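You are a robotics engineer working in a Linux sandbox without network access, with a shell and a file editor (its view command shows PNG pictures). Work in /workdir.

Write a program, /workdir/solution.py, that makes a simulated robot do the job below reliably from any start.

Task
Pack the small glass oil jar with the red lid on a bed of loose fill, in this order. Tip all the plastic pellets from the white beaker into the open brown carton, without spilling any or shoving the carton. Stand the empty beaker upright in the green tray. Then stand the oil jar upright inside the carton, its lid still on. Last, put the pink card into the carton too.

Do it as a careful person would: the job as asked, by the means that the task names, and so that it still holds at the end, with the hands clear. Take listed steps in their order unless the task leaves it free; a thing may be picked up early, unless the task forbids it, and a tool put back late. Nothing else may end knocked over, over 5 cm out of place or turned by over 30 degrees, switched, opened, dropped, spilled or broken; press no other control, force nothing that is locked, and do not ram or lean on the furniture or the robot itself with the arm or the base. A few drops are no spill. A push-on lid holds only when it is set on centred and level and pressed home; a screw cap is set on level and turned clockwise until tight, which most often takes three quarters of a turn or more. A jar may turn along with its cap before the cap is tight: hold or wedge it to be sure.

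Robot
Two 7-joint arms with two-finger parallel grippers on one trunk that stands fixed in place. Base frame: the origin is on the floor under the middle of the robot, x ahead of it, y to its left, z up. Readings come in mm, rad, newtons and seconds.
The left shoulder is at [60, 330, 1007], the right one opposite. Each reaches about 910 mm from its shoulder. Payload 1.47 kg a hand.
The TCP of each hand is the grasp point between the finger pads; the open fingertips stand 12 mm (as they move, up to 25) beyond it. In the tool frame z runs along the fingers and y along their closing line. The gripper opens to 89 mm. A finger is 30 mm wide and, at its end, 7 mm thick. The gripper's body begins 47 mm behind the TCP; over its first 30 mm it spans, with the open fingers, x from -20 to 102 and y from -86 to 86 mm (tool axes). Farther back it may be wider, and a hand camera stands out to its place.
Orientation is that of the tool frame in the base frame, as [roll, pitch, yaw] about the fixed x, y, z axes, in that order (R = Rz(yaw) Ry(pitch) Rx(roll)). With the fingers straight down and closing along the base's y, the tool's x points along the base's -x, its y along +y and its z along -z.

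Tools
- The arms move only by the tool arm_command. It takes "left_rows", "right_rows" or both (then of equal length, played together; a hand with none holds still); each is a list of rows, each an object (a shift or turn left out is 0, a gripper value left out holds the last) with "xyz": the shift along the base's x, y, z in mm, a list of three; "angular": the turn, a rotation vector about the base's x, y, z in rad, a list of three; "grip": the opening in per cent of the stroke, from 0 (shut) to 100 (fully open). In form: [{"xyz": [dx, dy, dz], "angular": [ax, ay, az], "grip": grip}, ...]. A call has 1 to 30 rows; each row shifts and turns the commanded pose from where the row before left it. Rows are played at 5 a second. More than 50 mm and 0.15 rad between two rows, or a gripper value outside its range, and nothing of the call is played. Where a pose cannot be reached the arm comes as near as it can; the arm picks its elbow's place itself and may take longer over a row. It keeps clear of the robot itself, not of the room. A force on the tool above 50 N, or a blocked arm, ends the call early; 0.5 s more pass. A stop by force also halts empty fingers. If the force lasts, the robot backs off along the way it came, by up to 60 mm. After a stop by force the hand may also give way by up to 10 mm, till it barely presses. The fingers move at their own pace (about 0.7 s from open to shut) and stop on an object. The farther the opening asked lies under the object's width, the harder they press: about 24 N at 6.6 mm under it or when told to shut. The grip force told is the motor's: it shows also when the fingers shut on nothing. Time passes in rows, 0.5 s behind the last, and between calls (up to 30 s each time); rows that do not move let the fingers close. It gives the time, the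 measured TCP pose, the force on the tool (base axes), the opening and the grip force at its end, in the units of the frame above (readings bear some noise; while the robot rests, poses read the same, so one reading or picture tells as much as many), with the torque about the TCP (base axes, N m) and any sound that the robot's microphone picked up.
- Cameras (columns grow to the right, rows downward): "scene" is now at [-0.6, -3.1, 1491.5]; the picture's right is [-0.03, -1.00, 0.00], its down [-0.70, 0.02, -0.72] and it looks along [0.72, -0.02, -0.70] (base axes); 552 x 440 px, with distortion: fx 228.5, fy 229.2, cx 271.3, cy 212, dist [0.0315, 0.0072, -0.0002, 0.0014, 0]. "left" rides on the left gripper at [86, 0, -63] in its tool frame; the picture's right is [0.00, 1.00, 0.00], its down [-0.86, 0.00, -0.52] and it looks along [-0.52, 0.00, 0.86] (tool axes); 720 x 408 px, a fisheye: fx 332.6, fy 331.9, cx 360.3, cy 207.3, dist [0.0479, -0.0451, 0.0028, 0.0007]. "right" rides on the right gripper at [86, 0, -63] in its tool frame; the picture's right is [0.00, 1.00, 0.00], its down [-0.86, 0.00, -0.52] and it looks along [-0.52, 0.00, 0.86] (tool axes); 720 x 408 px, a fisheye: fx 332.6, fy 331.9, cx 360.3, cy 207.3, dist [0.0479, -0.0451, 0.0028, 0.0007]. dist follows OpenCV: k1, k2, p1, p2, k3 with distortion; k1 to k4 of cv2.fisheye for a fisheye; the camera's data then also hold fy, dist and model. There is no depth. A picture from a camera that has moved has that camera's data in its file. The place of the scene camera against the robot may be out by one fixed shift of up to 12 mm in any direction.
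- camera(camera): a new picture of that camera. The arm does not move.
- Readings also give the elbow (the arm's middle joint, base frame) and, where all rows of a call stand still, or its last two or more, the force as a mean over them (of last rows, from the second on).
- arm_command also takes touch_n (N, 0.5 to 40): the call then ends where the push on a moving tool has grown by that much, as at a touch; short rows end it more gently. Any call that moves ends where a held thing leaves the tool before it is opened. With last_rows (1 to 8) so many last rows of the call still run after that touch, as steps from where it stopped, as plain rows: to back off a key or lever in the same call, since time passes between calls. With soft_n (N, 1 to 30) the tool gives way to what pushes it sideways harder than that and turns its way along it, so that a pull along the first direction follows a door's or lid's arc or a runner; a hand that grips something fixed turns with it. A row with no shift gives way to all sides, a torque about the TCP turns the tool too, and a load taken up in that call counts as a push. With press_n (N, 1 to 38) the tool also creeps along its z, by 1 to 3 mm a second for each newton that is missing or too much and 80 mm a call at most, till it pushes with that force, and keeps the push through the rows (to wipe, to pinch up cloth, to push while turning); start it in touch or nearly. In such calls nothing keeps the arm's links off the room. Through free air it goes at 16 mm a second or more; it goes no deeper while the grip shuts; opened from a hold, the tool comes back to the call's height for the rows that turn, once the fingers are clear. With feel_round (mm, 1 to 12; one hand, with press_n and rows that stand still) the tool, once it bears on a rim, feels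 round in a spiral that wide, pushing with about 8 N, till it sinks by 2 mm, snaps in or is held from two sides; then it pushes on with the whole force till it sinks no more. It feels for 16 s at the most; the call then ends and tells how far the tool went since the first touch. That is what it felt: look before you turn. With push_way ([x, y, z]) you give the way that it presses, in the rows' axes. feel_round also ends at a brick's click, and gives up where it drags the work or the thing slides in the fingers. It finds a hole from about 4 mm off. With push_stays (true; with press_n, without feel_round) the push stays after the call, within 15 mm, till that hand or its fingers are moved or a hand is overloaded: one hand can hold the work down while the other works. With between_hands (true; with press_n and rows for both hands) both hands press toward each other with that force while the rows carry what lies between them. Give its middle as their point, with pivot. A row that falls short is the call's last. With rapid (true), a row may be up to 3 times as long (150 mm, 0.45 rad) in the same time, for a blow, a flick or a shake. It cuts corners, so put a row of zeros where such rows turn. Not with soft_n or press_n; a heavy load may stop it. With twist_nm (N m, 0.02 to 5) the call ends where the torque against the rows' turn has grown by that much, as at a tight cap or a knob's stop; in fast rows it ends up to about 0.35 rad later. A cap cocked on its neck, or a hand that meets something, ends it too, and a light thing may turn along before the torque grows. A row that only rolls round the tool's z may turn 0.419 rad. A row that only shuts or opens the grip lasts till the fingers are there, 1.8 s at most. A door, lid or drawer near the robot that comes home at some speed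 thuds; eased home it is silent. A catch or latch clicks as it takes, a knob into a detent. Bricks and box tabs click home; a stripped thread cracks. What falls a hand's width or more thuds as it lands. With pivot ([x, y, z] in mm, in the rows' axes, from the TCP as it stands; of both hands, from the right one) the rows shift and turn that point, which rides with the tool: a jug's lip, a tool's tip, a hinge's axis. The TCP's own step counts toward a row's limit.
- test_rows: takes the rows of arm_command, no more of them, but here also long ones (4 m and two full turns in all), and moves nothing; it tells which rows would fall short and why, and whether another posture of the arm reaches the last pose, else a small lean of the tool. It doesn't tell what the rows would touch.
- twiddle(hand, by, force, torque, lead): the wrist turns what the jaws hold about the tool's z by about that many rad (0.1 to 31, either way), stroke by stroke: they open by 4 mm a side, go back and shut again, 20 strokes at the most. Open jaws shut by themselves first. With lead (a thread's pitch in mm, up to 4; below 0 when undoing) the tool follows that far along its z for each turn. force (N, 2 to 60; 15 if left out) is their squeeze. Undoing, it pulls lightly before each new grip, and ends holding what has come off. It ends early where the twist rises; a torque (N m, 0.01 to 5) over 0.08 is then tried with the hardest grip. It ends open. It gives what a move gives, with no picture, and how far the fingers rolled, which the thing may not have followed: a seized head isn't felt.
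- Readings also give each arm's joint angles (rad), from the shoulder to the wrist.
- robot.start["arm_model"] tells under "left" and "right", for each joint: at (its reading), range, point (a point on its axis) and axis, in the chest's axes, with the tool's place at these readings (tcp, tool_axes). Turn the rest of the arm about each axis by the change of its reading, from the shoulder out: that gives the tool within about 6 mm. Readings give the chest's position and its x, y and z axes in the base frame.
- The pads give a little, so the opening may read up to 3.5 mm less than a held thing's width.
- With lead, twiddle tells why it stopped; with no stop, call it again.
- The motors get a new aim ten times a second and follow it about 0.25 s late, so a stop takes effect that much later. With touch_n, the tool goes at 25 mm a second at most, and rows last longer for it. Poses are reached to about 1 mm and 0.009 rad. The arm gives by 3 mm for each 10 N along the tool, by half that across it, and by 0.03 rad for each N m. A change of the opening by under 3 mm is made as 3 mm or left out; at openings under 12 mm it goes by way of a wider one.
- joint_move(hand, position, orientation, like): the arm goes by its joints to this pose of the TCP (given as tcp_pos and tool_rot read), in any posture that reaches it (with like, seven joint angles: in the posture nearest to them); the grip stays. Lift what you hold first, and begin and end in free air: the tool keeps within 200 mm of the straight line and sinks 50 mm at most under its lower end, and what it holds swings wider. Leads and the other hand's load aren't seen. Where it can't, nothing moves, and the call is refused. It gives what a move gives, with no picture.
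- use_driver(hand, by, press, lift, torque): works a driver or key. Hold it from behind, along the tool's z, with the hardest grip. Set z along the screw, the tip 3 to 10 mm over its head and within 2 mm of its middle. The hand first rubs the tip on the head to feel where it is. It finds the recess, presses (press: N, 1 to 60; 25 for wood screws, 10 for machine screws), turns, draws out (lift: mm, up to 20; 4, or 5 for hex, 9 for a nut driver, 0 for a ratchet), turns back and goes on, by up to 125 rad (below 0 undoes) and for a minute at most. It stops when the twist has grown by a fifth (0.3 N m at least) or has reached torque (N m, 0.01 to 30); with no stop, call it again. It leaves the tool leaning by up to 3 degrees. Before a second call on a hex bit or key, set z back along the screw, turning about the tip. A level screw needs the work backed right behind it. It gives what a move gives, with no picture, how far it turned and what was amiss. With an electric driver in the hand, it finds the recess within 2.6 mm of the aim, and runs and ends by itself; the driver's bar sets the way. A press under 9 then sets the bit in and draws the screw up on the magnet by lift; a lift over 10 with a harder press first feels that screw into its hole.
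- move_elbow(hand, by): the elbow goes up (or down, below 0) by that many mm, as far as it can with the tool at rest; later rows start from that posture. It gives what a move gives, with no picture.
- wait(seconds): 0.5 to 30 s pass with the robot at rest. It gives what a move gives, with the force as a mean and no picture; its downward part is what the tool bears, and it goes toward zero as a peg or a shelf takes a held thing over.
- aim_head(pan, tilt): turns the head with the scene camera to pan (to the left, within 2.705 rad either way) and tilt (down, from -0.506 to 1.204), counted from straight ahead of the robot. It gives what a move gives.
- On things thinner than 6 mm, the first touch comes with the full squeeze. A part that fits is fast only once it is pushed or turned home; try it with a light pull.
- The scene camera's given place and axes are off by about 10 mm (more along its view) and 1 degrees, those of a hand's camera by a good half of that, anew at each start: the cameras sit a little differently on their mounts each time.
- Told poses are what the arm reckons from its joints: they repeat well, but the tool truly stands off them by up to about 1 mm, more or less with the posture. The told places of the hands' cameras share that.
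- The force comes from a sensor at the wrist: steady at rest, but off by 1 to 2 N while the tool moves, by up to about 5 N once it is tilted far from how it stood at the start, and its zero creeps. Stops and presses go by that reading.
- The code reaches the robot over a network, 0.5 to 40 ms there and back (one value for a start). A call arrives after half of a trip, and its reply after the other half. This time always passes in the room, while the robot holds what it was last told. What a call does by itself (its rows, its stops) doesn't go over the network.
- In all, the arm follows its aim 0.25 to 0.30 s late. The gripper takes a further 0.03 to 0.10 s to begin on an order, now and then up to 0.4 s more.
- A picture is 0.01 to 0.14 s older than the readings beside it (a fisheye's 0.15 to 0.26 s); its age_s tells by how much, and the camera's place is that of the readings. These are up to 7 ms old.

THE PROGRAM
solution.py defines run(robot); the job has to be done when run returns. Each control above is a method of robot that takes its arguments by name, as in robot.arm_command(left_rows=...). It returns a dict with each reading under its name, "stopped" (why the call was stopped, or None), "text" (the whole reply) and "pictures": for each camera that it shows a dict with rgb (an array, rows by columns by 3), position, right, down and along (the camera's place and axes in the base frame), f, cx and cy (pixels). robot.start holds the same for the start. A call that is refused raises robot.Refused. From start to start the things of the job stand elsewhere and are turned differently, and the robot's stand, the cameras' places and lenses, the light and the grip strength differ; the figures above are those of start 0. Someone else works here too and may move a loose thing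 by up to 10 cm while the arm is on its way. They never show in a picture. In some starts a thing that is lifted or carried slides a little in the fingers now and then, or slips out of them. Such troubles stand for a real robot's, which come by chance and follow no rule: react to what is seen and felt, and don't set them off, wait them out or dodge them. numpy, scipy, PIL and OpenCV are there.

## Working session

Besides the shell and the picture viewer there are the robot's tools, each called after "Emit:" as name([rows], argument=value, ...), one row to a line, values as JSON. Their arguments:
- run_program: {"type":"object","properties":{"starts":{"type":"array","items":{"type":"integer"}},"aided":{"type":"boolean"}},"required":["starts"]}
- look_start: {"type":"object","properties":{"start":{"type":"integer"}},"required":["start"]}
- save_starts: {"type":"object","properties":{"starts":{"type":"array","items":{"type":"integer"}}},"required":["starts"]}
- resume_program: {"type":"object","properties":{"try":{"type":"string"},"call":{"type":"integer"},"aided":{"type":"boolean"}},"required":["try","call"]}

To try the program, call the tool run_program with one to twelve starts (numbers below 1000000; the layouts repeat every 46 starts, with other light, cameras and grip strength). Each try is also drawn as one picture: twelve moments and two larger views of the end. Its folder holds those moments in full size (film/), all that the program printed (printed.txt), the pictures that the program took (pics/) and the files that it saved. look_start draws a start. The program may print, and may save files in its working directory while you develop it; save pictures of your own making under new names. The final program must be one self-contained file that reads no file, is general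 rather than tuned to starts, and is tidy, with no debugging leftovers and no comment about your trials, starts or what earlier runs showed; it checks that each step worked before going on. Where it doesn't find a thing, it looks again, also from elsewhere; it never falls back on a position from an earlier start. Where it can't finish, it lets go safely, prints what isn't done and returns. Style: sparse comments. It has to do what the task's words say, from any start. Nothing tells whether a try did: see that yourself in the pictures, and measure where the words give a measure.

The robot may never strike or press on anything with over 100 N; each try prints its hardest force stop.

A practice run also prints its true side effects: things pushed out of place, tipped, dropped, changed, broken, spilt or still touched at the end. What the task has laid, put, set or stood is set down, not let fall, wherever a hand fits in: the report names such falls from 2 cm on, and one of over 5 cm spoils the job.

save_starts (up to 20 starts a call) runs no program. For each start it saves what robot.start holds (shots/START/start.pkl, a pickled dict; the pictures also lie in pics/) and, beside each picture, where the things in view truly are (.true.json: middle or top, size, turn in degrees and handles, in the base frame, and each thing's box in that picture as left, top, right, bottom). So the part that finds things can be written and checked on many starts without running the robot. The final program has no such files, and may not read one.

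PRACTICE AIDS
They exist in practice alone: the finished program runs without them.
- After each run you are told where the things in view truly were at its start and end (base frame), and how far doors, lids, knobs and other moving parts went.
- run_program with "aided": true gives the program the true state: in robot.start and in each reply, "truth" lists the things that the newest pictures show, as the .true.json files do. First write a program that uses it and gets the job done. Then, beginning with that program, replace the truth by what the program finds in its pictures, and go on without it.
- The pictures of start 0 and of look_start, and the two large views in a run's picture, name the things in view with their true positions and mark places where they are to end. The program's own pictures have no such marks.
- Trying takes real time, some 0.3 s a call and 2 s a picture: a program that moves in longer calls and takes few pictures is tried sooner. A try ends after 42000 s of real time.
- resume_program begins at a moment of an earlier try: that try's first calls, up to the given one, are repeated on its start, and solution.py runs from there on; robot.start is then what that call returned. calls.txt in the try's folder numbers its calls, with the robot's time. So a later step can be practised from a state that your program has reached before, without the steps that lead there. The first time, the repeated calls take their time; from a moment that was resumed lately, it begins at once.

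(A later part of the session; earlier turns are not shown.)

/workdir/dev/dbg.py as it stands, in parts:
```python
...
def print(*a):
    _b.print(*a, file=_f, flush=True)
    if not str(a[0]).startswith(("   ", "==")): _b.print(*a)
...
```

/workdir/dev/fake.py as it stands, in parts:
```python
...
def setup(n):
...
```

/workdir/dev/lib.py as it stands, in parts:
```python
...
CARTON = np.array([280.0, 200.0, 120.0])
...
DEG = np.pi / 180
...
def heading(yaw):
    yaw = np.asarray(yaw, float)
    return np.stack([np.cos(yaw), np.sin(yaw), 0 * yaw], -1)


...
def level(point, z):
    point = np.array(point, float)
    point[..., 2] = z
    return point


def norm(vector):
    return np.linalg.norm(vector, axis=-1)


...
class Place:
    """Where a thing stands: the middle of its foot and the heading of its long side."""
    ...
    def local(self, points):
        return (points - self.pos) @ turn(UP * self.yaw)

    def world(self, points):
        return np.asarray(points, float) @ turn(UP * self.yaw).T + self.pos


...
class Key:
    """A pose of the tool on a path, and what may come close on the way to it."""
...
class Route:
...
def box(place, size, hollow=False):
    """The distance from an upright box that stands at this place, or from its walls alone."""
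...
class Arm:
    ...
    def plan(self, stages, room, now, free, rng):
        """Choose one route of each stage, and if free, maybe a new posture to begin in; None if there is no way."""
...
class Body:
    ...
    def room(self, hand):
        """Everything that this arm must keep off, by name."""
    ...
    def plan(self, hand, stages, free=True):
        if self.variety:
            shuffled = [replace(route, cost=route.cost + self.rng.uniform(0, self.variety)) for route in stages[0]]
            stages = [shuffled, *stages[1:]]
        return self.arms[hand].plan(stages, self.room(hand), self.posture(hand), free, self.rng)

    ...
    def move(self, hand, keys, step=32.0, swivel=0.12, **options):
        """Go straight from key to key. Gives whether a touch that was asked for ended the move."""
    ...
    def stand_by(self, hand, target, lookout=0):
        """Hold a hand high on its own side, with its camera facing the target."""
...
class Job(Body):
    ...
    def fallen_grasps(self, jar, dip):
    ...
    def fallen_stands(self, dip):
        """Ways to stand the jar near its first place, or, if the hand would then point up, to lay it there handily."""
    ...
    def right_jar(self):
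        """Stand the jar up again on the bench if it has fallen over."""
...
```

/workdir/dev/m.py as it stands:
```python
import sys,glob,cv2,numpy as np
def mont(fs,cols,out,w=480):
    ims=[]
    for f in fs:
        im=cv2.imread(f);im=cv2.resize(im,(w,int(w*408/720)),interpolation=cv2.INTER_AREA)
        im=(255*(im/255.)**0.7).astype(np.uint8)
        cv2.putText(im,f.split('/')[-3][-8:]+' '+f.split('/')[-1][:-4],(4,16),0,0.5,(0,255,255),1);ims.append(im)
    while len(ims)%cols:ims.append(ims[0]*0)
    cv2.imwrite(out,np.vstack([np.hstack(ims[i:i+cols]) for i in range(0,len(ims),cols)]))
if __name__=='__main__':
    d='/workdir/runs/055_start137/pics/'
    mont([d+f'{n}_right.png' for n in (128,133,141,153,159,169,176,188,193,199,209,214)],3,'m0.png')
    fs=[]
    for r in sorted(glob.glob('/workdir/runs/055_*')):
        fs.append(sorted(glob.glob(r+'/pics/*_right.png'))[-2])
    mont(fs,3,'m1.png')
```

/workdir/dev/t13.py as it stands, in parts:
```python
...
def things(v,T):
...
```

View /workdir/runs/059_start178/film.png

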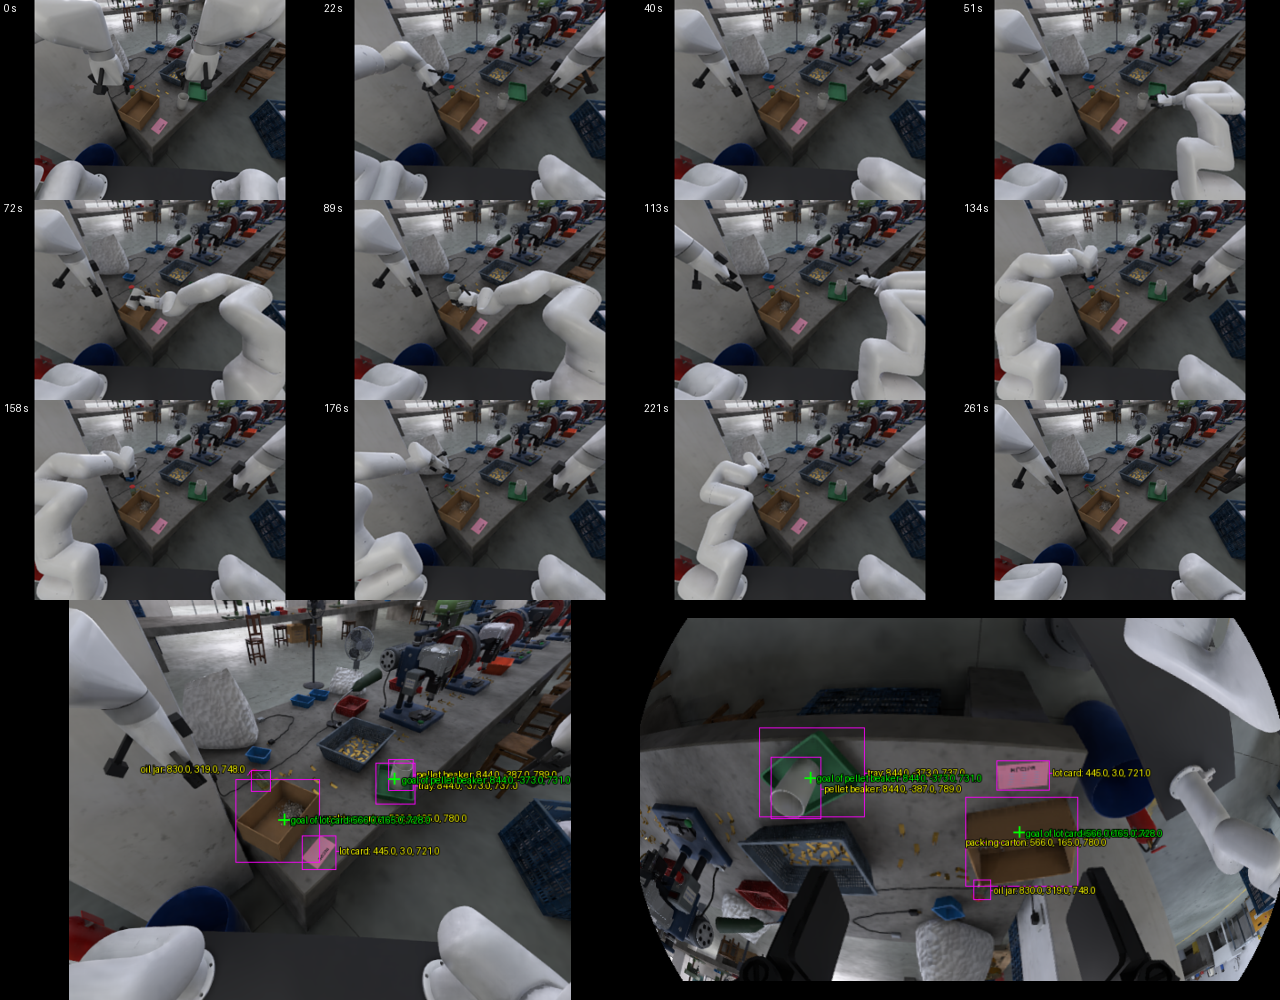

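```bash
cd /workdir/dev; ls ../runs/059_start178/pics/*.png | xargs -n1 basename | tr '\n' ' '; echo; sed -n 75,152p ../runs/059_start178/calls.txt | tr '\n' ';'; python3 - <<'E'
from m import *
fs=sorted(glob.glob('/workdir/runs/059_start178/pics/*_left.png'))
fs=[f for f in fs if int(f.split('/')[-1][:3])>88][:12]
mont(fs,3,'m0.png')
E
cat src/c_plan.py; cat dbg.py; cat fake.py
```

```text
000_left.png 000_right.png 000_scene.png 002_left.png 004_right.png 008_right.png 016_right.png 020_left.png 027_left.png 031_right.png 040_right.png 044_right.png 047_right.png 056_left.png 069_right.png 074_left.png 084_right.png 093_left.png 096_left.png 100_left.png 103_left.png 114_left.png 118_left.png 122_left.png 125_left.png 136_left.png 139_left.png 145_left.png 148_left.png 155_left.png 158_left.png 164_left.png 167_left.png 173_left.png 176_left.png 
75 127.8 s arm_command;76 128.8 s wait;77 128.9 s camera;78 133.6 s arm_command;79 134.6 s wait;80 134.7 s camera;81 137.2 s arm_command;82 138.2 s wait;83 138.2 s camera;84 140.4 s arm_command;85 141.8 s arm_command;86 142.9 s arm_command;87 144.5 s arm_command;88 145.6 s wait;89 147.5 s arm_command;90 149.6 s arm_command;91 150.6 s wait;92 150.6 s camera;93 151.9 s arm_command;94 153.1 s arm_command;95 154.1 s wait;96 154.1 s camera;97 158.0 s arm_command;98 159.0 s wait;99 159.1 s camera;100 161.5 s arm_command;101 162.6 s wait;102 162.6 s camera;103 164.8 s arm_command;104 166.2 s arm_command;105 167.3 s arm_command;106 169.5 s arm_command;107 170.6 s wait;108 172.1 s arm_command;109 175.2 s arm_command;110 176.2 s wait;111 176.2 s camera;112 179.6 s arm_command;113 180.6 s wait;114 180.7 s camera;115 188.7 s wait;116 189.7 s arm_command;117 191.3 s arm_command;118 192.3 s wait;119 192.4 s camera;120 194.1 s arm_command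;121 195.1 s wait;122 195.1 s camera;123 203.7 s wait;124 204.7 s arm_command;125 206.2 s joint_move;126 207.5 s joint_move;127 208.5 s wait;128 208.6 s camera;129 210.3 s arm_command;130 211.3 s wait;131 211.3 s camera;132 220.8 s wait;133 221.8 s arm_command;134 224.0 s arm_command;135 225.1 s wait;136 225.1 s camera;137 226.8 s arm_command;138 227.8 s wait;139 227.8 s camera;140 237.3 s wait;141 238.3 s arm_command;142 240.0 s arm_command;143 241.0 s wait;144 241.0 s camera;145 242.7 s arm_command;146 243.7 s wait;147 243.8 s camera;148 253.2 s wait;149 255.7 s joint_move;150 257.2 s joint_move;151 258.8 s joint_move;152 260.6 s arm_command;# ---------------------------------------------------------------- planning

@dataclass
class Key:
    """A pose of the tool on a path, and what may come close on the way to it."""
    pos: np.ndarray
    rot: np.ndarray
    width: float = 89.0
    load: np.ndarray = None
    skip: tuple = ()
    touching: bool = False
    step: float = 20.0


@dataclass
class Route:
    keys: list
    cost: float = 0.0


def tool(yaw, pitch, roll=0.0):
    """A tool heading so, pitched down so; at roll 0 the camera is on top and the jaws close level."""
    flat = np.array([[0.0, 0, 1], [0, -1, 0], [1, 0, 0]])
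    return turn(UP * yaw) @ turn([0, pitch, 0]) @ flat @ turn(UP * roll)


def tip_length(width):
    """How far the fingertips stand beyond the TCP at this opening."""
    return np.sqrt(55 ** 2 - (width / 2 - 8.6) ** 2) - 30


def hand_balls(width, touching):
    """Balls (x, y, z, radius) that cover the hand, in its own axes."""
    half, tip = width / 2, tip_length(width)
    pairs = [(0, half + 12, tip - 41, 16), (0, half + 26, tip - 61, 16), (0, half / 2 + 30, -74, 19),
             (0, 19, -73, 25), (0, 14, -102, 40)]
    if not touching:
        pairs += [(x, half + 4, tip - back, 7) for x in (-8, 8) for back in (6, 20)]
    singles = [(84, 0, -68, 23), (70, 0, -100, 14), (56, 0, -128, 14), (-22, 0, -120, 31), (0, 0, -137, 45),
               (0, 0, -177, 44), (0, 0, -217, 46), (0, 0, -257, 48)]
    return np.array([(x, side * y, z, r) for x, y, z, r in pairs for side in (-1, 1)] + singles, float)


def box(place, size, hollow=False):
    """The distance from an upright box that stands at this place, or from its walls alone."""
    def distance(points):
        local = place.local(points)
        over = abs(local[..., :2]) - np.asarray(size[:2]) / 2
        flat = norm(np.maximum(over, 0)) + np.minimum(over.max(-1), 0)
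        return prism(abs(flat + 3) - 3 if hollow else flat, local[..., 2] - size[2])
    return distance


def post(foot, radius, height):
    return lambda points: prism(norm(points[..., :2] - foot[:2]) - radius, points[..., 2] - foot[2] - height)


def cloud(balls):
    return lambda points: np.min([norm(points - ball[:3]) - ball[3] for ball in balls], 0)


def prism(flat, above):
    return np.hypot(np.maximum(flat, 0), np.maximum(above, 0)) + np.minimum(np.maximum(flat, above), 0)


class Arm:
    """The kinematics of one arm, worked for many postures at once."""

    def __init__(self, start, hand):
        model = start["arm_model"][hand]
        chest, origin = np.array(start["chest axes"]).T, np.array(start["chest position"])
        self.at = np.array(model["at"])
        self.low, self.high = np.array(model["range"]).T
        self.points = np.array(model["point"]) @ chest.T + origin
        self.axes = np.array(model["axis"]) @ chest.T
        self.axes /= norm(self.axes)[:, None]
        self.cross = np.cross(np.eye(3), self.axes[:, None])
        self.tcp = chest @ model["tcp"] + origin
        self.rot = Rotation.from_matrix(chest @ np.array(model["tool_axes"]).T).as_matrix()
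        self.outward = np.sign((self.points[4] - self.points[3]) @ self.axes[4])

    def links(self, q):
        rot, shift = np.tile(np.eye(3), (len(q), 1, 1)), np.zeros((len(q), 3))
        points, axes = [], []
        for point, axis, cross, angle in zip(self.points, self.axes, self.cross, (q - self.at).T[..., None, None]):
            points.append(rot @ point + shift)
            axes.append(rot @ axis)
            rot = rot @ (np.eye(3) + np.sin(angle) * cross + (1 - np.cos(angle)) * (cross @ cross))
            shift = points[-1] - rot @ point
        return rot @ self.tcp + shift, rot @ self.rot, np.stack(points, 1), np.stack(axes, 1)

    def solve(self, q, pos, rot, rounds):
        """Go to the poses by the least joint motion, as the arm does; also tells which were reached."""
        for left in range(rounds, -1, -1):
            now_pos, now_rot, points, axes = self.links(q)
            error = np.c_[(pos - now_pos) / 300, turn_between(now_rot, rot)]
            if not left:
                return q, norm(error) < 0.004
            rates = np.concatenate([np.cross(axes, now_pos[:, None] - points) / 300, axes], 2)
            damping = (1e-4 + 0.02 * norm(error) ** 2)[:, None, None] * np.eye(6)
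            step = (rates @ np.linalg.solve(rates.swapaxes(1, 2) @ rates + damping, error[..., None]))[..., 0]
            q = np.clip(q + step / np.maximum(1, norm(step) / 0.8)[:, None], self.low, self.high)

    def balls(self, q, key):
        pos, rot, points, axes = self.links(q)
        own = hand_balls(key.width, key.touching)
        own = own if key.load is None else np.vstack([own, key.load])
        wrist, back, side = points[:, 5], -self.outward * axes[:, 4], axes[:, 5]
        arm = [(wrist - 12 * side, 52), (wrist + 55 * side, 48), (wrist + 55 * side + 70 * back, 45)]
        arm += [(wrist + length * back, 55) for length in (140, 210, 280)] + [(points[:, 3], 105)]
        centres = np.concatenate([pos[:, None] + own[:, :3] @ rot.swapaxes(1, 2), np.stack([c for c, _ in arm], 1)], 1)
        return centres, np.r_[own[:, 3], [radius for _, radius in arm]]

    def gaps(self, q, key, room):
        """For each posture, the gap to each part of the room."""
        centres, radii = self.balls(q, key)
        return np.stack([(room[name](centres) - radii).min(1) for name in room if name not in key.skip], 1)

    def elbow_rise(self, q):
        """The cosine of the elbow's swivel from its highest place; the arm keeps it above zero."""
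        points = self.links(q)[2]
        reach = points[:, 5] - points[:, 1]
        normal, flat = np.cross(reach, points[:, 3] - points[:, 1]), np.cross(reach, UP)
        return (normal * flat).sum(1) / (norm(normal) * norm(flat) + 1e-9)

    def strain(self, q, key, room):
        """How near postures come to the joints' limits, a stretched or sunken elbow and the room; 1 is too near."""
        margin = np.minimum(np.minimum(q - self.low, self.high - q).min(1), q[:, 5] + 0.05)
        elbow = np.maximum((0.9 - q[:, 3]) / 0.38, (0.6 - self.elbow_rise(q)) / 0.45)
        return np.c_[(0.5 - margin) / 0.33, elbow, (28 - self.gaps(q, key, room)) / 26]

    def trace(self, q, routes, room, borne=-np.inf):
        """Follow each posture's route; gives the end postures and the costs, infinite where it fails.

        On the way to the first key, strains up to those already borne do not bar the route.
        """
        q, worst, alive = q.copy(), np.zeros((len(q), 4)), np.ones(len(q), bool)
        costs = np.array([route.cost for route in routes], float)
        for index, key in enumerate(routes[0].keys):
            pos, rot, _, _ = self.links(q)
            shift = np.array([route.keys[index].pos for route in routes]) - pos
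            spin = turn_between(rot, np.array([route.keys[index].rot for route in routes]))
            count = np.ceil(np.maximum(norm(shift) / 30, norm(spin) / 0.15) + 1e-6)
            for step in range(1, int(count.max()) + 1):
                now = alive & (count >= step)
                if now.any():
                    part = (step / count[now])[:, None]
                    aim = pos[now] + shift[now] * part, turn(spin[now] * part) @ rot[now]
                    new, reached = self.solve(q[now], *aim, 2)
                    rush = (abs(new - q[now]).max(1) - 0.2) / 0.25
                    strain = self.strain(new, key, room)
                    if not index:
                        strain = np.where(strain < borne + 0.05, np.minimum(strain, 0.9), strain)
                    worst[now] = np.maximum(worst[now], np.c_[strain[:, :2], strain[:, 2:].max(1), rush])
                    costs[now] += 0.03 * norm(new - q[now])
                    q[now] = new
                    alive[now] = reached & (worst[now].max(1) < 1)
        return q, np.where(alive, worst ** 2 @ (1, 1, 3, 1) + costs, np.inf)

    def plan(self, stages, room, now, free, rng):
        """Choose one route of each stage, and if free, maybe a new posture to begin in; None if there is no way."""
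        beam = [(0.0, None, now, [route]) for route in stages[0]]
        if free and beam:
            routes = stages[0] * int(np.clip(1500 // len(beam), 8, 100))
            seeds = rng.uniform((-2.2, -1.5, -2.4, 0.8, -2.6, 0.2, -2.6), (2.6, 1.5, 2.4, 2.7, 2.6, 2.4, 2.6),
                                (len(routes), 7))
            seeds[:len(beam)] = now
            starts, reached = self.solve(seeds, np.array([route.keys[0].pos for route in routes]),
                                         np.array([route.keys[0].rot for route in routes]), 16)
            beam += [(0.15 + 0.06 * norm(q - now), q, q, [route])
                     for q, route, ok in zip(starts, routes, reached) if ok]
        for index, stage in enumerate(stages):
            if index:
                beam = [(cost, start, q, done + [route]) for cost, start, q, done in beam for route in stage]
            if not beam:
                return None
            borne = -np.inf if index else self.strain(now[None], stage[0].keys[0], room)
            ends, costs = self.trace(np.array([b[2] for b in beam]), [b[3][-1] for b in beam], room, borne)
            ranked = sorted(((b[0] + cost, b[1], q, b[3]) for b, q, cost in zip(beam, ends, costs) if cost < np.inf),
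                            key=lambda b: b[0])
            beam = []
            for entry in ranked:
                if len(beam) < 36 and all(norm(entry[2] - kept[2]) > 0.4 for kept in beam):
                    beam.append(entry)
        return beam[0] if beam else None

    def swing(self, start, goal, key, room, rng):
        """Postures to pass, joint by joint, from one posture to another through free air; none if there is no way.

        A load stays over the bench if it can.
        """
        part = np.linspace(0, 1, 24)[:, None]
        least = min(25, self.gaps(np.array([start, goal]), key, room).min() - 3)
        searches = [(spread, 30) for spread in (0.0, 0.3, 0.6) if key.load is not None]
        for spread, leeway in searches + [(spread, np.inf) for spread in (0.0, 0.3, 0.6, 1.0, 1.4)]:
            count = 250 if spread else 1
            vias = start + (goal - start) * np.tile([[0.3], [0.7]], (count, 1, 1))
            if spread:
                vias += rng.normal(0, spread, (count, 1, 7)) + rng.normal(0, spread / 3, (count, 2, 7))
                vias = np.clip(vias, self.low + 0.3, self.high - 0.3)
                vias[..., 5] = np.maximum(vias[..., 5], 0.3)
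            ends = np.concatenate([np.tile(start, (count, 1, 1)), vias, np.tile(goal, (count, 1, 1))], 1)
            paths = (ends[:, :-1, None] + np.diff(ends, axis=1)[:, :, None] * part).reshape(-1, 7)
            gaps = self.gaps(paths, key, room).reshape(count, -1)
            rises = self.elbow_rise(paths).reshape(count, -1)
            fit = (gaps.min(1) > least) & (rises.min(1) > min(0.25, rises[0, 0] - 0.05, rises[0, -1] - 0.05))
            overhangs = room["bench"](level(self.links(paths)[0], 0)).reshape(count, -1)
            fit &= overhangs.max(1) < max(0, *overhangs[0, [0, -1]]) + leeway
            lengths = np.where(fit, norm(np.diff(ends, axis=1)).sum(1), np.inf)
            if fit.any():
                return list(ends[lengths.argmin(), 1:]) if spread else [goal]
        return []



# ---- debugging hooks (practice only)
import time as _t, builtins as _b
np.set_printoptions(precision=1, suppress=True, linewidth=200)
_N = {'carton': 'packing carton', 'tray': 'tray', 'card': 'lot card', 'jar': 'oil jar', 'beaker': 'pellet beaker'}
_R = {v: k for k, v in _N.items()}
_notice, _begin, _call, _plan = Body.notice, Body.begin, Body.call, Arm.plan
_count = [0]; _last = {}
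_f = open("dbg.txt", "w")
def print(*a):
    _b.print(*a, file=_f, flush=True)
    if not str(a[0]).startswith(("   ", "==")): _b.print(*a)
def _c(self, control, **a):
    try: r = _call(self, control, **a)
    finally: _count[0] += 1
    for x in r.get("truth") or []:
        n = _R.get(x["name"])
        if not n: continue
        c = np.array(x["centre"], float); tilt = x.get("tilt", 0)
        h = [k for k in OTHER if self.held[k] == n]
        if h:
            p, R = self.pose(h[0]); rel = (c - p) @ R; last = _last.get("in" + n)
            if last is None or norm(rel - last) > 2.5: print("   INHAND", _count[0], n, rel, "tilt", tilt, "tooltilt", round(float(np.arcsin(R[2, 2]) / DEG)), round(float(np.arcsin(R[2, 1]) / DEG)), "w", self.width(h[0])); _last["in" + n] = rel
        elif n in _last and (norm(c - _last[n][0]) > 2.5 or abs(tilt - _last[n][1]) > 2):
            print("   MOVED", _count[0], control, n, c - _last[n][0], "to", c, "tilt", tilt, "yaw", x.get("yaw"))
        _last[n] = c, tilt
    if r.get("stopped"): print("   stop", _count[0], control, r["stopped"][:150].replace("the force on the tool changed by as much as was asked", "TOUCH").split("; the commanded")[0], [(r[h + "_force"], r[h + "_ft_torque"], r[h + "_tcp_pos"]) for h in OTHER if h + "_rows" in a])
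    extra = [l for l in r["text"].split("\n") if any(w in l.lower() for w in ("sound", "heard", "thud", "microph"))]
    if extra: print("   text", _count[0], extra)
    if control == "arm_command" and any("grip" in row for k in a if k.endswith("_rows") for row in a[k]):
        h = "left" if "left_rows" in a else "right"
        print("   grip", _count[0], h, r[h + "_gripper_width"], r[h + "_grasp_force"], r[h + "_force"], r[h + "_tcp_pos"])
    return r
def _n(self, view, *a, **k):
    t = _t.process_time(); seen = _notice(self, view, *a, **k)
    T = {x['name']: x for x in self.state.get("truth", []) or []}
    out = []
    for n in seen:
        p = self.things[n]; tr = T.get(_N[n])
        out.append(f"{n} {(p.pos - tr['centre'])[:2]}" + (f" tilt{tr['tilt']}" if tr.get('tilt') else "") if tr else f"{n} {p.pos[:2]}")
    print(f"   look {_count[0]} t={self.state['t']:.0f} from {view.pos.round()}", *out)
    return seen
def _p(self, stages, room, now, free, rng):
    t = _t.process_time(); b = _plan(self, stages, room, now, free, rng)
    print("   plan", [len(s) for s in stages], None if not b else (round(float(b[0]), 2), "direct" if b[1] is None else b[1].round(1).tolist()), f"({_t.process_time() - t:.1f}s)")
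    return b
Body.notice, Body.call, Arm.plan = _n, _c, _p
import pickle as _pk
_persist = Job.persist
def _ps(self, step, what):
    _pk.dump((_count[0], {k: ({n: (p.pos, p.yaw, p.doubt) for n, p in v.items()} if k == "things" else (v.pos, v.yaw) if k in ("bench", "jar_seat") and v else v) for k, v in self.__dict__.items() if k in ("things", "bench", "mounts", "finger_shots", "white", "poured", "bed", "jar_grasp", "held", "jar_seat", "jar_home")}), open(f"state_{step.__name__}.pkl", "wb"))
    print("   step", step.__name__, "at call", _count[0])
    return _persist(self, step, what)
Job.persist = _ps
_call2 = Body.call
def _j(self, control, **a):
    q0 = self.posture(a["hand"]) if control == "joint_move" else None
    r = _call2(self, control, **a)
    if control == "joint_move":
        d = self.posture(a["hand"]) - a["like"]
        if abs(d).max() > 0.15: print("   JM", _count[0], a["hand"], "from", q0.round(2).tolist(), "like", np.round(a["like"], 2).tolist(), "got", self.posture(a["hand"]).round(2).tolist())
    return r
Body.call = _j
def resumed(robot, folder, step):
    n, d = _pk.load(open(f"/workdir/runs/{folder}/state_{step}.pkl", "rb"))
    class R:
        start = dict(robot.start, pictures=_pk.load(open("/workdir/shots/0/start.pkl", "rb"))["pictures"])
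    job = Job(R); job.robot = robot; _count[0] = n
    for k, v in d.items():
        setattr(job, k, {n: Place(*p) for n, p in v.items()} if k == "things" else Place(*v) if k in ("bench", "jar_seat") and v else v)
    return job

def _wrap(name, show):
    f = globals()[name]
    def g(*a, **k):
        r = f(*a, **k); print("   " + name, show(r)); return r
    globals()[name] = g
_wrap("find_edge", lambda r: r and (round(r.yaw / DEG, 2), round(float(r.pos @ heading(r.yaw + np.pi / 2).round(0) / 2 ** 0.5), 1)))
_wrap("lid_sag", lambda r: r)
_wrap("find_fallen_jar", lambda r: r)
_pinch, _lower = Job.pinch_card, Job.lower
def _pc(self, p):
    print("   pinch", [float(k) for k in p.kind], round(p.draw), p.far, round(p.cost, 2), "card", self.bench.local(self.things["card"].pos)); return _pinch(self, p)
def _lo(self, hand, z, force):
    _lower(self, hand, z, force); print("   rise", self.held[hand], round(self.aims[hand][0][2] - z, 1))
Job.pinch_card, Job.lower = _pc, _lo
_rel = Job.release
def _re(self, hand, opening, keys):
    print("   release", self.held[hand], [(k.pos.round().tolist(), round(float(np.arcsin(-k.rot[2, 2]) / DEG))) for k in keys]); return _rel(self, hand, opening, keys)
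Job.release = _re
"""Kinematic stand-in: perfect sight, no physics."""
import lib;from lib import *;import cam
N={'carton':'packing carton','tray':'tray','card':'lot card','jar':'oil jar','beaker':'pellet beaker'}
class FakeRobot:
    class Refused(Exception):pass
    def __init__(s,n):
        s.start=cam.start(n);s.arms={h:Arm(s.start,h) for h in OTHER};s.q={h:np.array(s.start[h+'_joint angles']) for h in OTHER};s.w={h:88.8 for h in OTHER};s.t=0;s.trail=[]
    def reply(s,**k):
        r=dict(stopped=None,text='',t=s.t);r.update(k)
        for h in OTHER:
            p,R,_,_=s.arms[h].links(s.q[h][None]);r[h+'_tcp_pos']=p[0];r[h+'_tool_rot']=Rotation.from_matrix(R[0]).as_euler('xyz');r[h+'_joint angles']=s.q[h];r[h+'_gripper_width']=s.w[h]
        s.trail.append(r['right_tcp_pos'])
        return r
    def wait(s,seconds):s.t+=seconds;return s.reply()
    def joint_move(s,hand,position,orientation,like):
        s.t+=abs(s.q[hand]-like).max()/.75+.5;s.q[hand]=np.array(like);return s.reply()
    def arm_command(s,left_rows=None,right_rows=None,**k):
        h='left' if left_rows else 'right';a=s.arms[h];p,R,_,_=a.links(s.q[h][None])
        for row in left_rows or right_rows:
            if 'grip' in row:s.w[h]=row['grip']*.888
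            p=p+row.get('xyz',np.zeros(3));R=turn(row.get('angular',np.zeros(3)))@R
            s.q[h]=a.solve(s.q[h][None],p,R,3)[0][0];s.t+=.2
        s.t+=.5
        return s.reply()
def setup(n):
    r=FakeRobot(n);j=Job(r);T=cam.truth(n);j.leeway=float(__import__('os').environ.get('LEE',12))
    b=find_bench(View(r.start['pictures']['scene']));ax,ay=heading(-45*DEG),heading(45*DEG)
    y=round((b.world([300,0,0])@ay+10-35)/50)*50+35;x=round((b.world([0,250,0])@ax+20-13)/50)*50+13
    for t in cam.alltruth(n):
        if t['name']=='brass contact' and abs(t['yaw']+142)<1.5:d=np.array(t['centre'])-(742,64,727);x=113+d@ax;y=235+d@ay
    import pickle;BT=pickle.load(open('bench_truth.pkl','rb'));BT.update({15:(113,285),12:(164,235),0:(112,235)});u,v=BT[n%46];x,y=round((u-112)/50)*50+112,round((v-235)/50)*50+235
    j.bench=Place(level(x*ax+y*ay,720),-45*DEG)
    j.things={k:Place(level(T[v]['centre'],720),0. if k in('jar','beaker') else T[v]['yaw']*DEG,3.) for k,v in N.items()}
    return j
```

View /workdir/dev/m0.png

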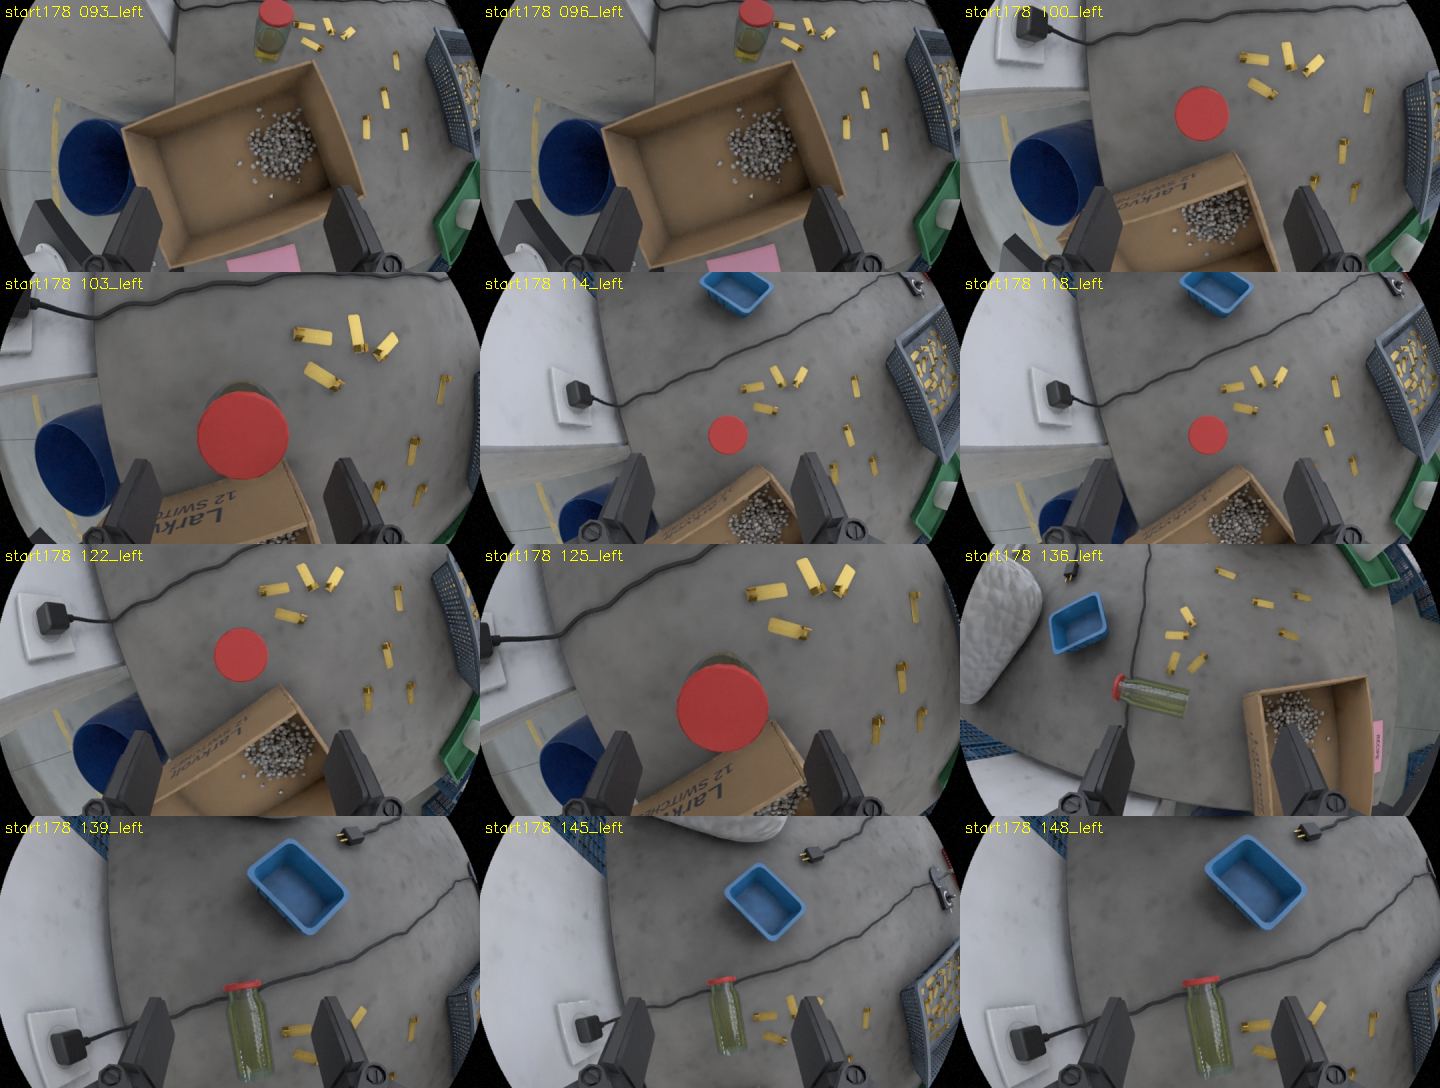

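```bash
cd /workdir/dev; grep -n "def find_fallen_jar" -A32 src/b_vision.py; grep -ln "fallen" t*.py x*.py; cat > t46.py <<'E'
from fake import *
import json,time
from PIL import Image
np.set_printoptions(precision=2,suppress=True,linewidth=200)
j=setup(178%46);L='left'
j.things['carton']=Place(np.array([566.,165,720]),152*DEG);j.things['beaker']=Place(np.array([844.,-387,724]));j.things['tray']=Place(np.array([844.,-372,720]),-14*DEG)
j.jar_home=np.array([756.,270,720]);j.stand_by('right',j.things['carton'].pos);j.stand_by(L,j.things['carton'].pos)
print(j.arms[L].points[0],j.bench,j.bench.local(j.jar_home))
for yaw in (180+30,180+40):
  jar=Place(np.array([830.,319,748])-71*heading(yaw*DEG),yaw*DEG);j.things['jar']=Place(level(jar.pos,720));print(jar,j.bench.local(jar.pos))
  for dip in np.array([15,0,25,-20,-35,-45,-55,-65])*DEG:
    g=j.plan(L,[j.fallen_grasps(jar,dip)]);r=g and j.fallen_stands(dip);p=r and j.plan(L,[r])
    print(round(dip/DEG),g and g[0],r and min(x.cost for x in r),p and p[0])
E
python3 t46.py
```

```text
202:def find_fallen_jar(view, near):
203-    """An olive body with a red end: the point of its axis in the lid, heading for the foot; None if there is none."""
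204-    olive = (view.blue < -0.1) & (view.red < 0.03) & (view.red > -0.3)
205-    along, across = np.arange(25, 125, 4), np.arange(-42, 43, 4)
206-    weights = np.where(abs(across) < JAR_R, 1 / 14, -1 / 8)
207-    best, most = None, 0.4
208-    for lid in view.on_plane(cv2.connectedComponentsWithStats(view.mask("red"))[3], BENCH_Z + JAR_R)[1:]:
209-        if norm((lid - near)[:2]) < 350:
210-            for yaw in np.arange(0, 360, 2) * DEG:
211-                score = np.nan_to_num(view.sample(olive, grid(Place(lid, yaw), along, across))).mean(0) @ weights
212-                if score > most:
213-                    best, most = Place(lid, yaw), score
214-    return best
215-
216-
217-def find_rim(view, middle, span, allowed):
218-    """Search a level square about that point for the beaker's bright rim."""
219-    grain = view.grain(middle)
220-    step = max(1.0, 0.6 * grain)
221-    gap = max(4.0, 2.4 * grain)
222-    pad = int((RIM_R + gap) / step) + 2
223-    count = int(span / step)
224-    ticks = np.arange(-count - pad, count + pad + 1) * step
225-    points = grid(Place(middle), ticks, ticks)
226-    light = view.sample(view.light, points)
227-
228-    def shifted(offset):
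229-        i, j = np.rint(offset[:2] / step).astype(int) + pad
230-        return light[i:i + 2 * count + 1, j:j + 2 * count + 1]
231-
232-    score = 0
233-    for way in circle(1, 40):
234-        ridge = shifted(way * RIM_R) - np.maximum(shifted(way * (RIM_R - gap)), shifted(way * (RIM_R + gap)))
t28.py
[  60.13  330.11 1006.7 ] Place(pos=array([280.72,  51.62, 720.  ]), yaw=-0.7853981633974483, doubt=0.0) [181.65 490.49   0.  ]
Place(pos=array([891.49, 354.5 , 748.  ]), yaw=3.6651914291880923, doubt=0.0) [217.71 646.05  28.  ]
15 None None None
0 None None None
25 None None None
-20 0.7650798564314288 0.3702196188173039 None
-35 0.10247437163159333 0.3717289349720564 None
-45 0.34096634801293174 0.3954916495771467 None
-55 None None None
-65 None None None
Place(pos=array([884.39, 364.64, 748.  ]), yaw=3.839724354387525, doubt=0.0) [205.52 648.2   28.  ]
15 None None None
0 None None None
25 None None None
-20 0.7296686192969537 0.4260734156154778 None
-35 0.09772497736803185 0.4237501270992945 None
-45 0.9863269283177585 0.3855197782543697 None
-55 None None None
-65 None None None
```

```bash
cd /workdir/dev; cat t28.py; cat >> t46.py <<'E'
jar=Place(np.array([830.,319,748])-71*heading(210*DEG),210*DEG)
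for dip in (-20*DEG,-35*DEG):
  for r in j.fallen_stands(dip):
    k=r.keys[1];r0=replace(r,cost=0)
    p=j.plan(L,[[r0]])
    if p or r.cost<np.inf:print(round(dip/DEG),k.pos.round(),round(np.arctan2(-k.rot[1,2],-k.rot[0,2])/DEG),round(r.cost,2),p and round(p[0],2), [bool(j.plan(L,[[Route([kk])]])) for kk in r.keys])
E
python3 t46.py | tail -n +20
```

```text
import pickle,numpy as np,cv2,cam,glob,os
from lib import *
for d,f,foot in (('027_start33','030_start33/pics/109_left.png',(519.6,333.6,968.6-99)),('027_start33','029_start33/pics/108_left.png',(519.3,333.2,830.8-99)),('027_start34','031_start34/pics/108_left.png',(700.1,400.3,969.1-99))):
    n,s=pickle.load(open(f'/workdir/runs/{d}/state_pack_jar.pkl','rb'))
    v=View(cam.load('/workdir/runs/'+f),s['white']['left']); v.mount(s['mounts']['left'])
    print(lid_sag(v,np.array(foot)))
import time
for d,P,n0 in (('027_start33',(547,253,748),140),('027_start34',(791,400,751),108)):
    n,s=pickle.load(open(f'/workdir/runs/{d}/state_pack_jar.pkl','rb'))
    for f in [f for f in sorted(glob.glob(f'/workdir/runs/{d}/pics/*left.png')) if int(os.path.basename(f)[:3])>n0][:6]:
        v=View(cam.load(f),s['white']['left']); v.mount(s['mounts']['left'])
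        t=time.time(); j=find_fallen_jar(v,np.array(P,float)); print(f[-12:],v.pos.round(),j and (j.world([62-4,0,0]).round(),round(j.yaw/DEG)),P,round(time.time()-t,1))
-20 [756. 268. 754.] -95 2.26 None [True, False, True, False]
-20 [757. 268. 754.] -65 0.48 None [False, False, False, False]
-20 [758. 269. 754.] -35 2.64 None [False, False, False, False]
-20 [758. 270. 754.] -5 1.88 None [False, False, False, False]
-20 [827. 268. 754.] -64 0.8 None [False, False, False, False]
-20 [828. 269. 754.] -34 1.05 None [False, False, False, False]
-20 [828. 271. 754.] 26 1.87 None [False, False, False, False]
-20 [793. 330. 754.] -30 0.7 None [False, False, False, False]
-20 [793. 331. 754.] 0 0.77 None [False, False, False, False]
-20 [793. 332. 754.] 30 0.49 None [False, False, False, False]
-20 [792. 332. 754.] 60 1.47 None [False, False, False, False]
-20 [791. 333. 754.] 90 0.99 None [False, False, False, False]
-20 [721. 329. 754.] -90 inf 0.08 [True, True, True, True]
-20 [723. 330. 754.] -30 0.99 None [False, False, False, False]
-20 [723. 331. 754.] 0 0.38 None [False, False, False, False]
-20 [723. 332. 754.] 30 2.22 None [False, False, False, False]
-20 [686. 268. 754.] -95 0.79 None [True, False, False, True]
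-20 [791. 207. 754.] -99 1.41 None [False, False, False, False]
-35 [756. 267. 753.] -95 2.26 None [False, False, False, False]
-35 [757. 267. 753.] -65 0.49 None [False, False, False, False]
-35 [759. 268. 753.] -35 2.64 None [False, False, False, False]
-35 [759. 270. 753.] -5 1.84 None [False, False, False, False]
-35 [827. 267. 753.] -64 0.8 None [False, False, False, False]
-35 [829. 268. 753.] -34 1.05 None [False, False, False, False]
-35 [829. 271. 753.] 26 1.87 None [False, False, False, False]
-35 [794. 329. 753.] -30 0.69 None [False, False, False, False]
-35 [794. 331. 753.] 0 0.73 None [False, False, False, False]
-35 [794. 332. 753.] 30 0.49 None [False, False, False, False]
-35 [793. 334. 753.] 60 1.47 None [False, False, False, False]
-35 [791. 334. 753.] 90 0.99 None [False, False, False, False]
-35 [724. 329. 753.] -30 0.99 None [False, False, False, False]
-35 [724. 331. 753.] 0 0.37 None [False, False, False, False]
-35 [724. 332. 753.] 30 2.2 None [False, False, False, False]
-35 [686. 267. 753.] -95 0.79 None [True, False, False, True]
-35 [790. 206. 753.] -99 1.41 None [False, False, False, False]
```

```bash
cd /workdir/dev; cat > t47.py <<'E'
"""Recovery of a fallen jar, kinematics only."""
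from fake import *
import sys,time
np.set_printoptions(precision=0,suppress=True,linewidth=200)
def one(s,a):
    j=setup(s);L='left';c=j.things['carton'];j.things['beaker']=Place(level(j.things['tray'].pos,724))
    j.jar_home=j.things['jar'].pos
    jar=Place(level(j.jar_home+160*heading(a*DEG),748),(a+180)*DEG);pts=jar.world([(x,0,0) for x in (0,40,80,133)])
    if box(c,CARTON)(pts).min()<28 or j.bench.local(jar.world([70,0,0]))[0]<15 or j.room(L)['plug'](pts).min()<28:return None
    j.stand_by('right',c.pos);j.stand_by(L,c.pos)
    st={'jar':jar,'up':False};log=[];t=time.time()
    j.look_down=lambda h,p,ht:(None,['jar'] if st['up'] else [])
    lib.find_fallen_jar=lambda v,near:st['jar']
    j.holds=lambda h,n:True
    def lower(h,z,f):
        pos,rot=j.aims[h];j.move(h,[Key(level(pos,z),rot)])
    j.lower=lower
    _lift,_rel=j.lift,j.release
    def lift(h,n,sq,top):
        p,R=j.aims[h];st['rel']=((st['jar'].pos-p)@R,heading(st['jar'].yaw)@R);_lift(h,n,sq,top);log.append('g%.0f'%(np.arcsin(st['rel'][1][2])/DEG))
    def rel(h,o,keys):
        p,R=j.aims[h];ax=R@st['rel'][1];lid=p+R@st['rel'][0];st['up']=ax[2]<-.99
        assert st['up'] or abs(ax[2])<.02,ax
        st['jar']=Place(lid,np.arctan2(ax[1],ax[0]));log.append(('UP' if st['up'] else 'lay')+'%.0f'%norm((p-j.jar_home)[:2]));_rel(h,o,keys)
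    j.lift,j.release=lift,rel
    j.things['jar']=Place(j.jar_home,doubt=np.inf)
    for k in range(3):
        try:j.right_jar();break
        except Trouble as e:log.append('!'+str(e)[:22])
    print(s,a,'reach',round(norm((jar.world([57,0,0])-j.arms[L].points[0])[:2])),'gap',round(box(c,CARTON)(pts).min()-28),'OK' if st['up'] else 'FAIL',*log,f'cpu {time.time()-t:.0f}',flush=True)
for s in eval(sys.argv[1]):
    for a in eval(sys.argv[2]) if len(sys.argv)>2 else range(s*17%60,360,60):one(s,a)
E
(timeout 570 python3 t47.py "range(0,46,4)" > a.txt 2>&1 & timeout 570 python3 t47.py "range(2,46,4)" > b.txt 2>&1; wait); cat a.txt b.txt | sort -n | cut -c1-150; cat a.txt b.txt | grep -c OK;  cat a.txt b.txt | grep -c FAIL; cat a.txt b.txt | sort -n > before.txt
```

```text
  reply = getattr(self.robot, control)(**arguments)
  reply = getattr(self.robot, control)(**arguments)
  return all(self.hop(hand, *pair) for pair in zip(stops, stops[1:]))
  return all(self.hop(hand, *pair) for pair in zip(stops, stops[1:]))
  return bool(stops) and all(self.hop(hand, self.posture(hand), stop) for stop in stops)
  return bool(stops) and all(self.hop(hand, self.posture(hand), stop) for stop in stops)
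/workdir/dev/lib.py:632: UserWarning: Gimbal lock detected. Setting third angle to zero since it is not possible to uniquely determine all angles.
/workdir/dev/lib.py:632: UserWarning: Gimbal lock detected. Setting third angle to zero since it is not possible to uniquely determine all angles.
/workdir/dev/lib.py:705: UserWarning: Gimbal lock detected. Setting third angle to zero since it is not possible to uniquely determine all angles.
/workdir/dev/lib.py:705: UserWarning: Gimbal lock detected. Setting third angle to zero since it is not possible to uniquely determine all angles.
/workdir/dev/lib.py:724: UserWarning: Gimbal lock detected. Setting third angle to zero since it is not possible to uniquely determine all angles.
/workdir/dev/lib.py:724: UserWarning: Gimbal lock detected. Setting third angle to zero since it is not possible to uniquely determine all angles.
0 0 reach 738 gap 103 OK g-20 lay68 g15 UP65 cpu 7
0 120 reach 585 gap 89 OK g15 UP65 cpu 1
0 300 reach 696 gap 60 OK g0 UP65 cpu 1
0 60 reach 688 gap 109 OK g0 UP65 cpu 2
2 274 reach 587 gap 7 OK !the fallen jar is out  g-20 lay71 g15 UP70 cpu 5
2 334 reach 669 gap 130 OK g0 UP70 cpu 2
4 248 reach 538 gap 6 FAIL !the fallen jar is out  !the fallen jar is out  !the left arm finds no  cpu 3
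4 308 reach 641 gap 107 OK g15 UP71 cpu 2
4 8 reach 698 gap 181 OK g0 UP71 cpu 2
6 282 reach 517 gap 0 FAIL !the fallen jar is out  !the fallen jar is out  !the fallen jar is out  cpu 1
6 342 reach 578 gap 49 OK g15 UP65 cpu 2
6 42 reach 552 gap 71 OK g15 UP65 cpu 1
8 136 reach 563 gap 89 OK g0 UP6 cpu 2
8 16 reach 731 gap 112 OK g-20 lay72 g15 UP6 cpu 7
8 316 reach 708 gap 86 OK g0 UP6 cpu 2
8 76 reach 665 gap 112 OK g-20 lay72 g15 UP6 cpu 7
10 290 reach 638 gap 65 OK g15 UP65 cpu 3
10 350 reach 693 gap 128 OK g0 UP64 cpu 2
10 50 reach 658 gap 135 OK g-20 lay72 g15 UP65 cpu 6
12 144 reach 572 gap 155 OK g15 UP6 cpu 2
12 204 reach 568 gap 19 OK g0 UP69 cpu 2
12 24 reach 749 gap 178 OK g-20 lay69 g15 UP6 cpu 7
12 264 reach 661 gap 58 OK g15 UP6 cpu 1
12 324 reach 746 gap 156 OK g-20 lay69 g15 UP6 cpu 7
14 178 reach 589 gap 122 OK g15 UP70 cpu 2
14 238 reach 644 gap 53 OK g15 UP70 cpu 1
14 298 reach 746 gap 189 OK g-20 lay69 g15 UP70 cpu 7
14 358 reach 795 gap 214 OK g-35 lay73 g15 UP70 cpu 8
14 58 reach 751 gap 220 OK g-20 lay69 g15 UP70 cpu 7
16 152 reach 542 gap 49 OK g15 UP75 cpu 2
16 272 reach 663 gap 33 FAIL !the fallen jar is out  !the fallen jar is out  !the fallen jar is out  cpu 1
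16 32 reach 720 gap 78 OK g0 UP6 cpu 2
16 332 reach 735 gap 63 OK g-20 lay68 g15 UP65 cpu 6
16 92 reach 629 gap 72 OK g0 UP6 cpu 2
18 186 reach 600 gap 55 OK g15 UP64 cpu 2
18 246 reach 652 gap 71 OK g15 UP64 cpu 1
18 306 reach 754 gap 202 OK g-20 lay72 g15 UP64 cpu 6
18 6 reach 806 gap 223 OK g-35 lay73 g15 UP64 cpu 6
18 66 reach 765 gap 220 OK g-20 lay72 g15 UP64 cpu 7
20 100 reach 716 gap 254 OK g-20 lay72 g15 UP64 cpu 7
20 160 reach 629 gap 165 OK g15 UP64 cpu 2
20 220 reach 646 gap 80 OK g15 UP64 cpu 1
20 280 reach 745 gap 196 OK g0 UP73 cpu 1
20 340 reach 820 gap 253 FAIL !the fallen jar is out  !the fallen jar is out  !the fallen jar is out  cpu 14
20 40 reach 807 gap 267 FAIL !the fallen jar is out  !the fallen jar is out  !the fallen jar is out  cpu 13
22 134 reach 600 gap 92 FAIL !the fallen jar is out  !the fallen jar is out  !the fallen jar is out  cpu 14
22 14 reach 765 gap 107 FAIL !the fallen jar is out  !the fallen jar is out  !the fallen jar is out  cpu 24
22 254 reach 639 gap 14 FAIL !the fallen jar is out  !the fallen jar is out  !the fallen jar is out  cpu 1
22 314 reach 736 gap 84 FAIL !the fallen jar is out  !the fallen jar is out  !the fallen jar is out  cpu 25
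22 74 reach 703 gap 111 FAIL !the fallen jar is out  !the fallen jar is out  !the fallen jar is out  cpu 26
24 108 reach 552 gap 61 OK g-20 lay70 g15 UP65 cpu 7
24 348 reach 689 gap 59 OK g0 UP65 cpu 2
24 48 reach 652 gap 73 OK g0 UP65 cpu 3
26 22 reach 669 gap 93 OK g-20 lay2 g15 UP66 cpu 6
26 322 reach 652 gap 76 OK g15 UP66 cpu 1
28 116 reach 604 gap 106 OK g-35 lay73 g15 UP6 cpu 8
28 176 reach 538 gap 20 OK g-20 lay72 g15 UP6 cpu 8
28 296 reach 692 gap 96 OK g15 UP6 cpu 2
28 356 reach 744 gap 127 OK g-20 lay72 g15 UP6 cpu 7
28 56 reach 704 gap 129 OK g-20 lay72 g15 UP6 cpu 8
30 150 reach 609 gap 6 FAIL !the fallen jar is out  !the fallen jar is out  !the fallen jar is out  cpu 1
30 270 reach 699 gap 0 FAIL !the fallen jar is out  !the fallen jar is out  !the fallen jar is out  cpu 1
30 30 reach 787 gap 89 FAIL !the fallen jar is out  !the fallen jar is out  !the fallen jar is out  cpu 20
30 330 reach 784 gap 74 FAIL !the fallen jar is out  !the fallen jar is out  !the fallen jar is out  cpu 20
30 90 reach 705 gap 77 FAIL !the fallen jar is out  !the fallen jar is out  !the fallen jar is out  cpu 20
32 244 reach 502 gap 52 OK g15 UP71 cpu 1
32 304 reach 604 gap 173 OK g15 UP71 cpu 1
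32 4 reach 650 gap 224 OK g0 UP6 cpu 2
34 158 reach 555 gap 117 FAIL !the fallen jar is out  !the fallen jar is out  !the fallen jar is out  cpu 1
34 278 reach 654 gap 32 OK g15 UP70 cpu 2
34 338 reach 735 gap 156 OK g-20 lay71 g15 UP70 cpu 6
34 38 reach 733 gap 176 OK g-20 lay71 g15 UP70 cpu 6
36 12 reach 695 gap 133 OK g0 UP6 cpu 2
36 132 reach 525 gap 99 OK g15 UP6 cpu 2
36 312 reach 676 gap 111 OK g0 UP6 cpu 2
36 72 reach 626 gap 131 OK g0 UP6 cpu 2
38 106 reach 516 gap 57 OK g15 UP65 cpu 2
38 346 reach 643 gap 48 OK g0 UP65 cpu 2
38 46 reach 613 gap 66 OK g0 UP65 cpu 2
40 140 reach 617 gap 60 OK g15 UP6 cpu 2
40 20 reach 793 gap 74 FAIL !the fallen jar is out  !the fallen jar is out  !the fallen jar is out  cpu 22
40 320 reach 785 gap 48 FAIL !the fallen jar is out  !the fallen jar is out  !the fallen jar is out  cpu 18
40 80 reach 715 gap 80 OK !the fallen jar is out  g0 UP65 cpu 10
42 114 reach 494 gap 91 OK g15 UP6 cpu 2
42 294 reach 597 gap 16 FAIL !the fallen jar is out  !the fallen jar is out  !the fallen jar is out  cpu 1
42 354 reach 642 gap 90 OK g0 UP75 cpu 2
42 54 reach 596 gap 104 OK g0 UP6 cpu 2
44 148 reach 522 gap 36 OK g0 UP6 cpu 3
44 268 reach 636 gap 25 FAIL !the fallen jar is out  !the fallen jar is out  !the fallen jar is out  cpu 1
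44 28 reach 700 gap 106 OK g0 UP6 cpu 2
44 328 reach 711 gap 88 OK g0 UP6 cpu 2
44 88 reach 612 gap 99 OK g0 UP6 cpu 3
72
20
```

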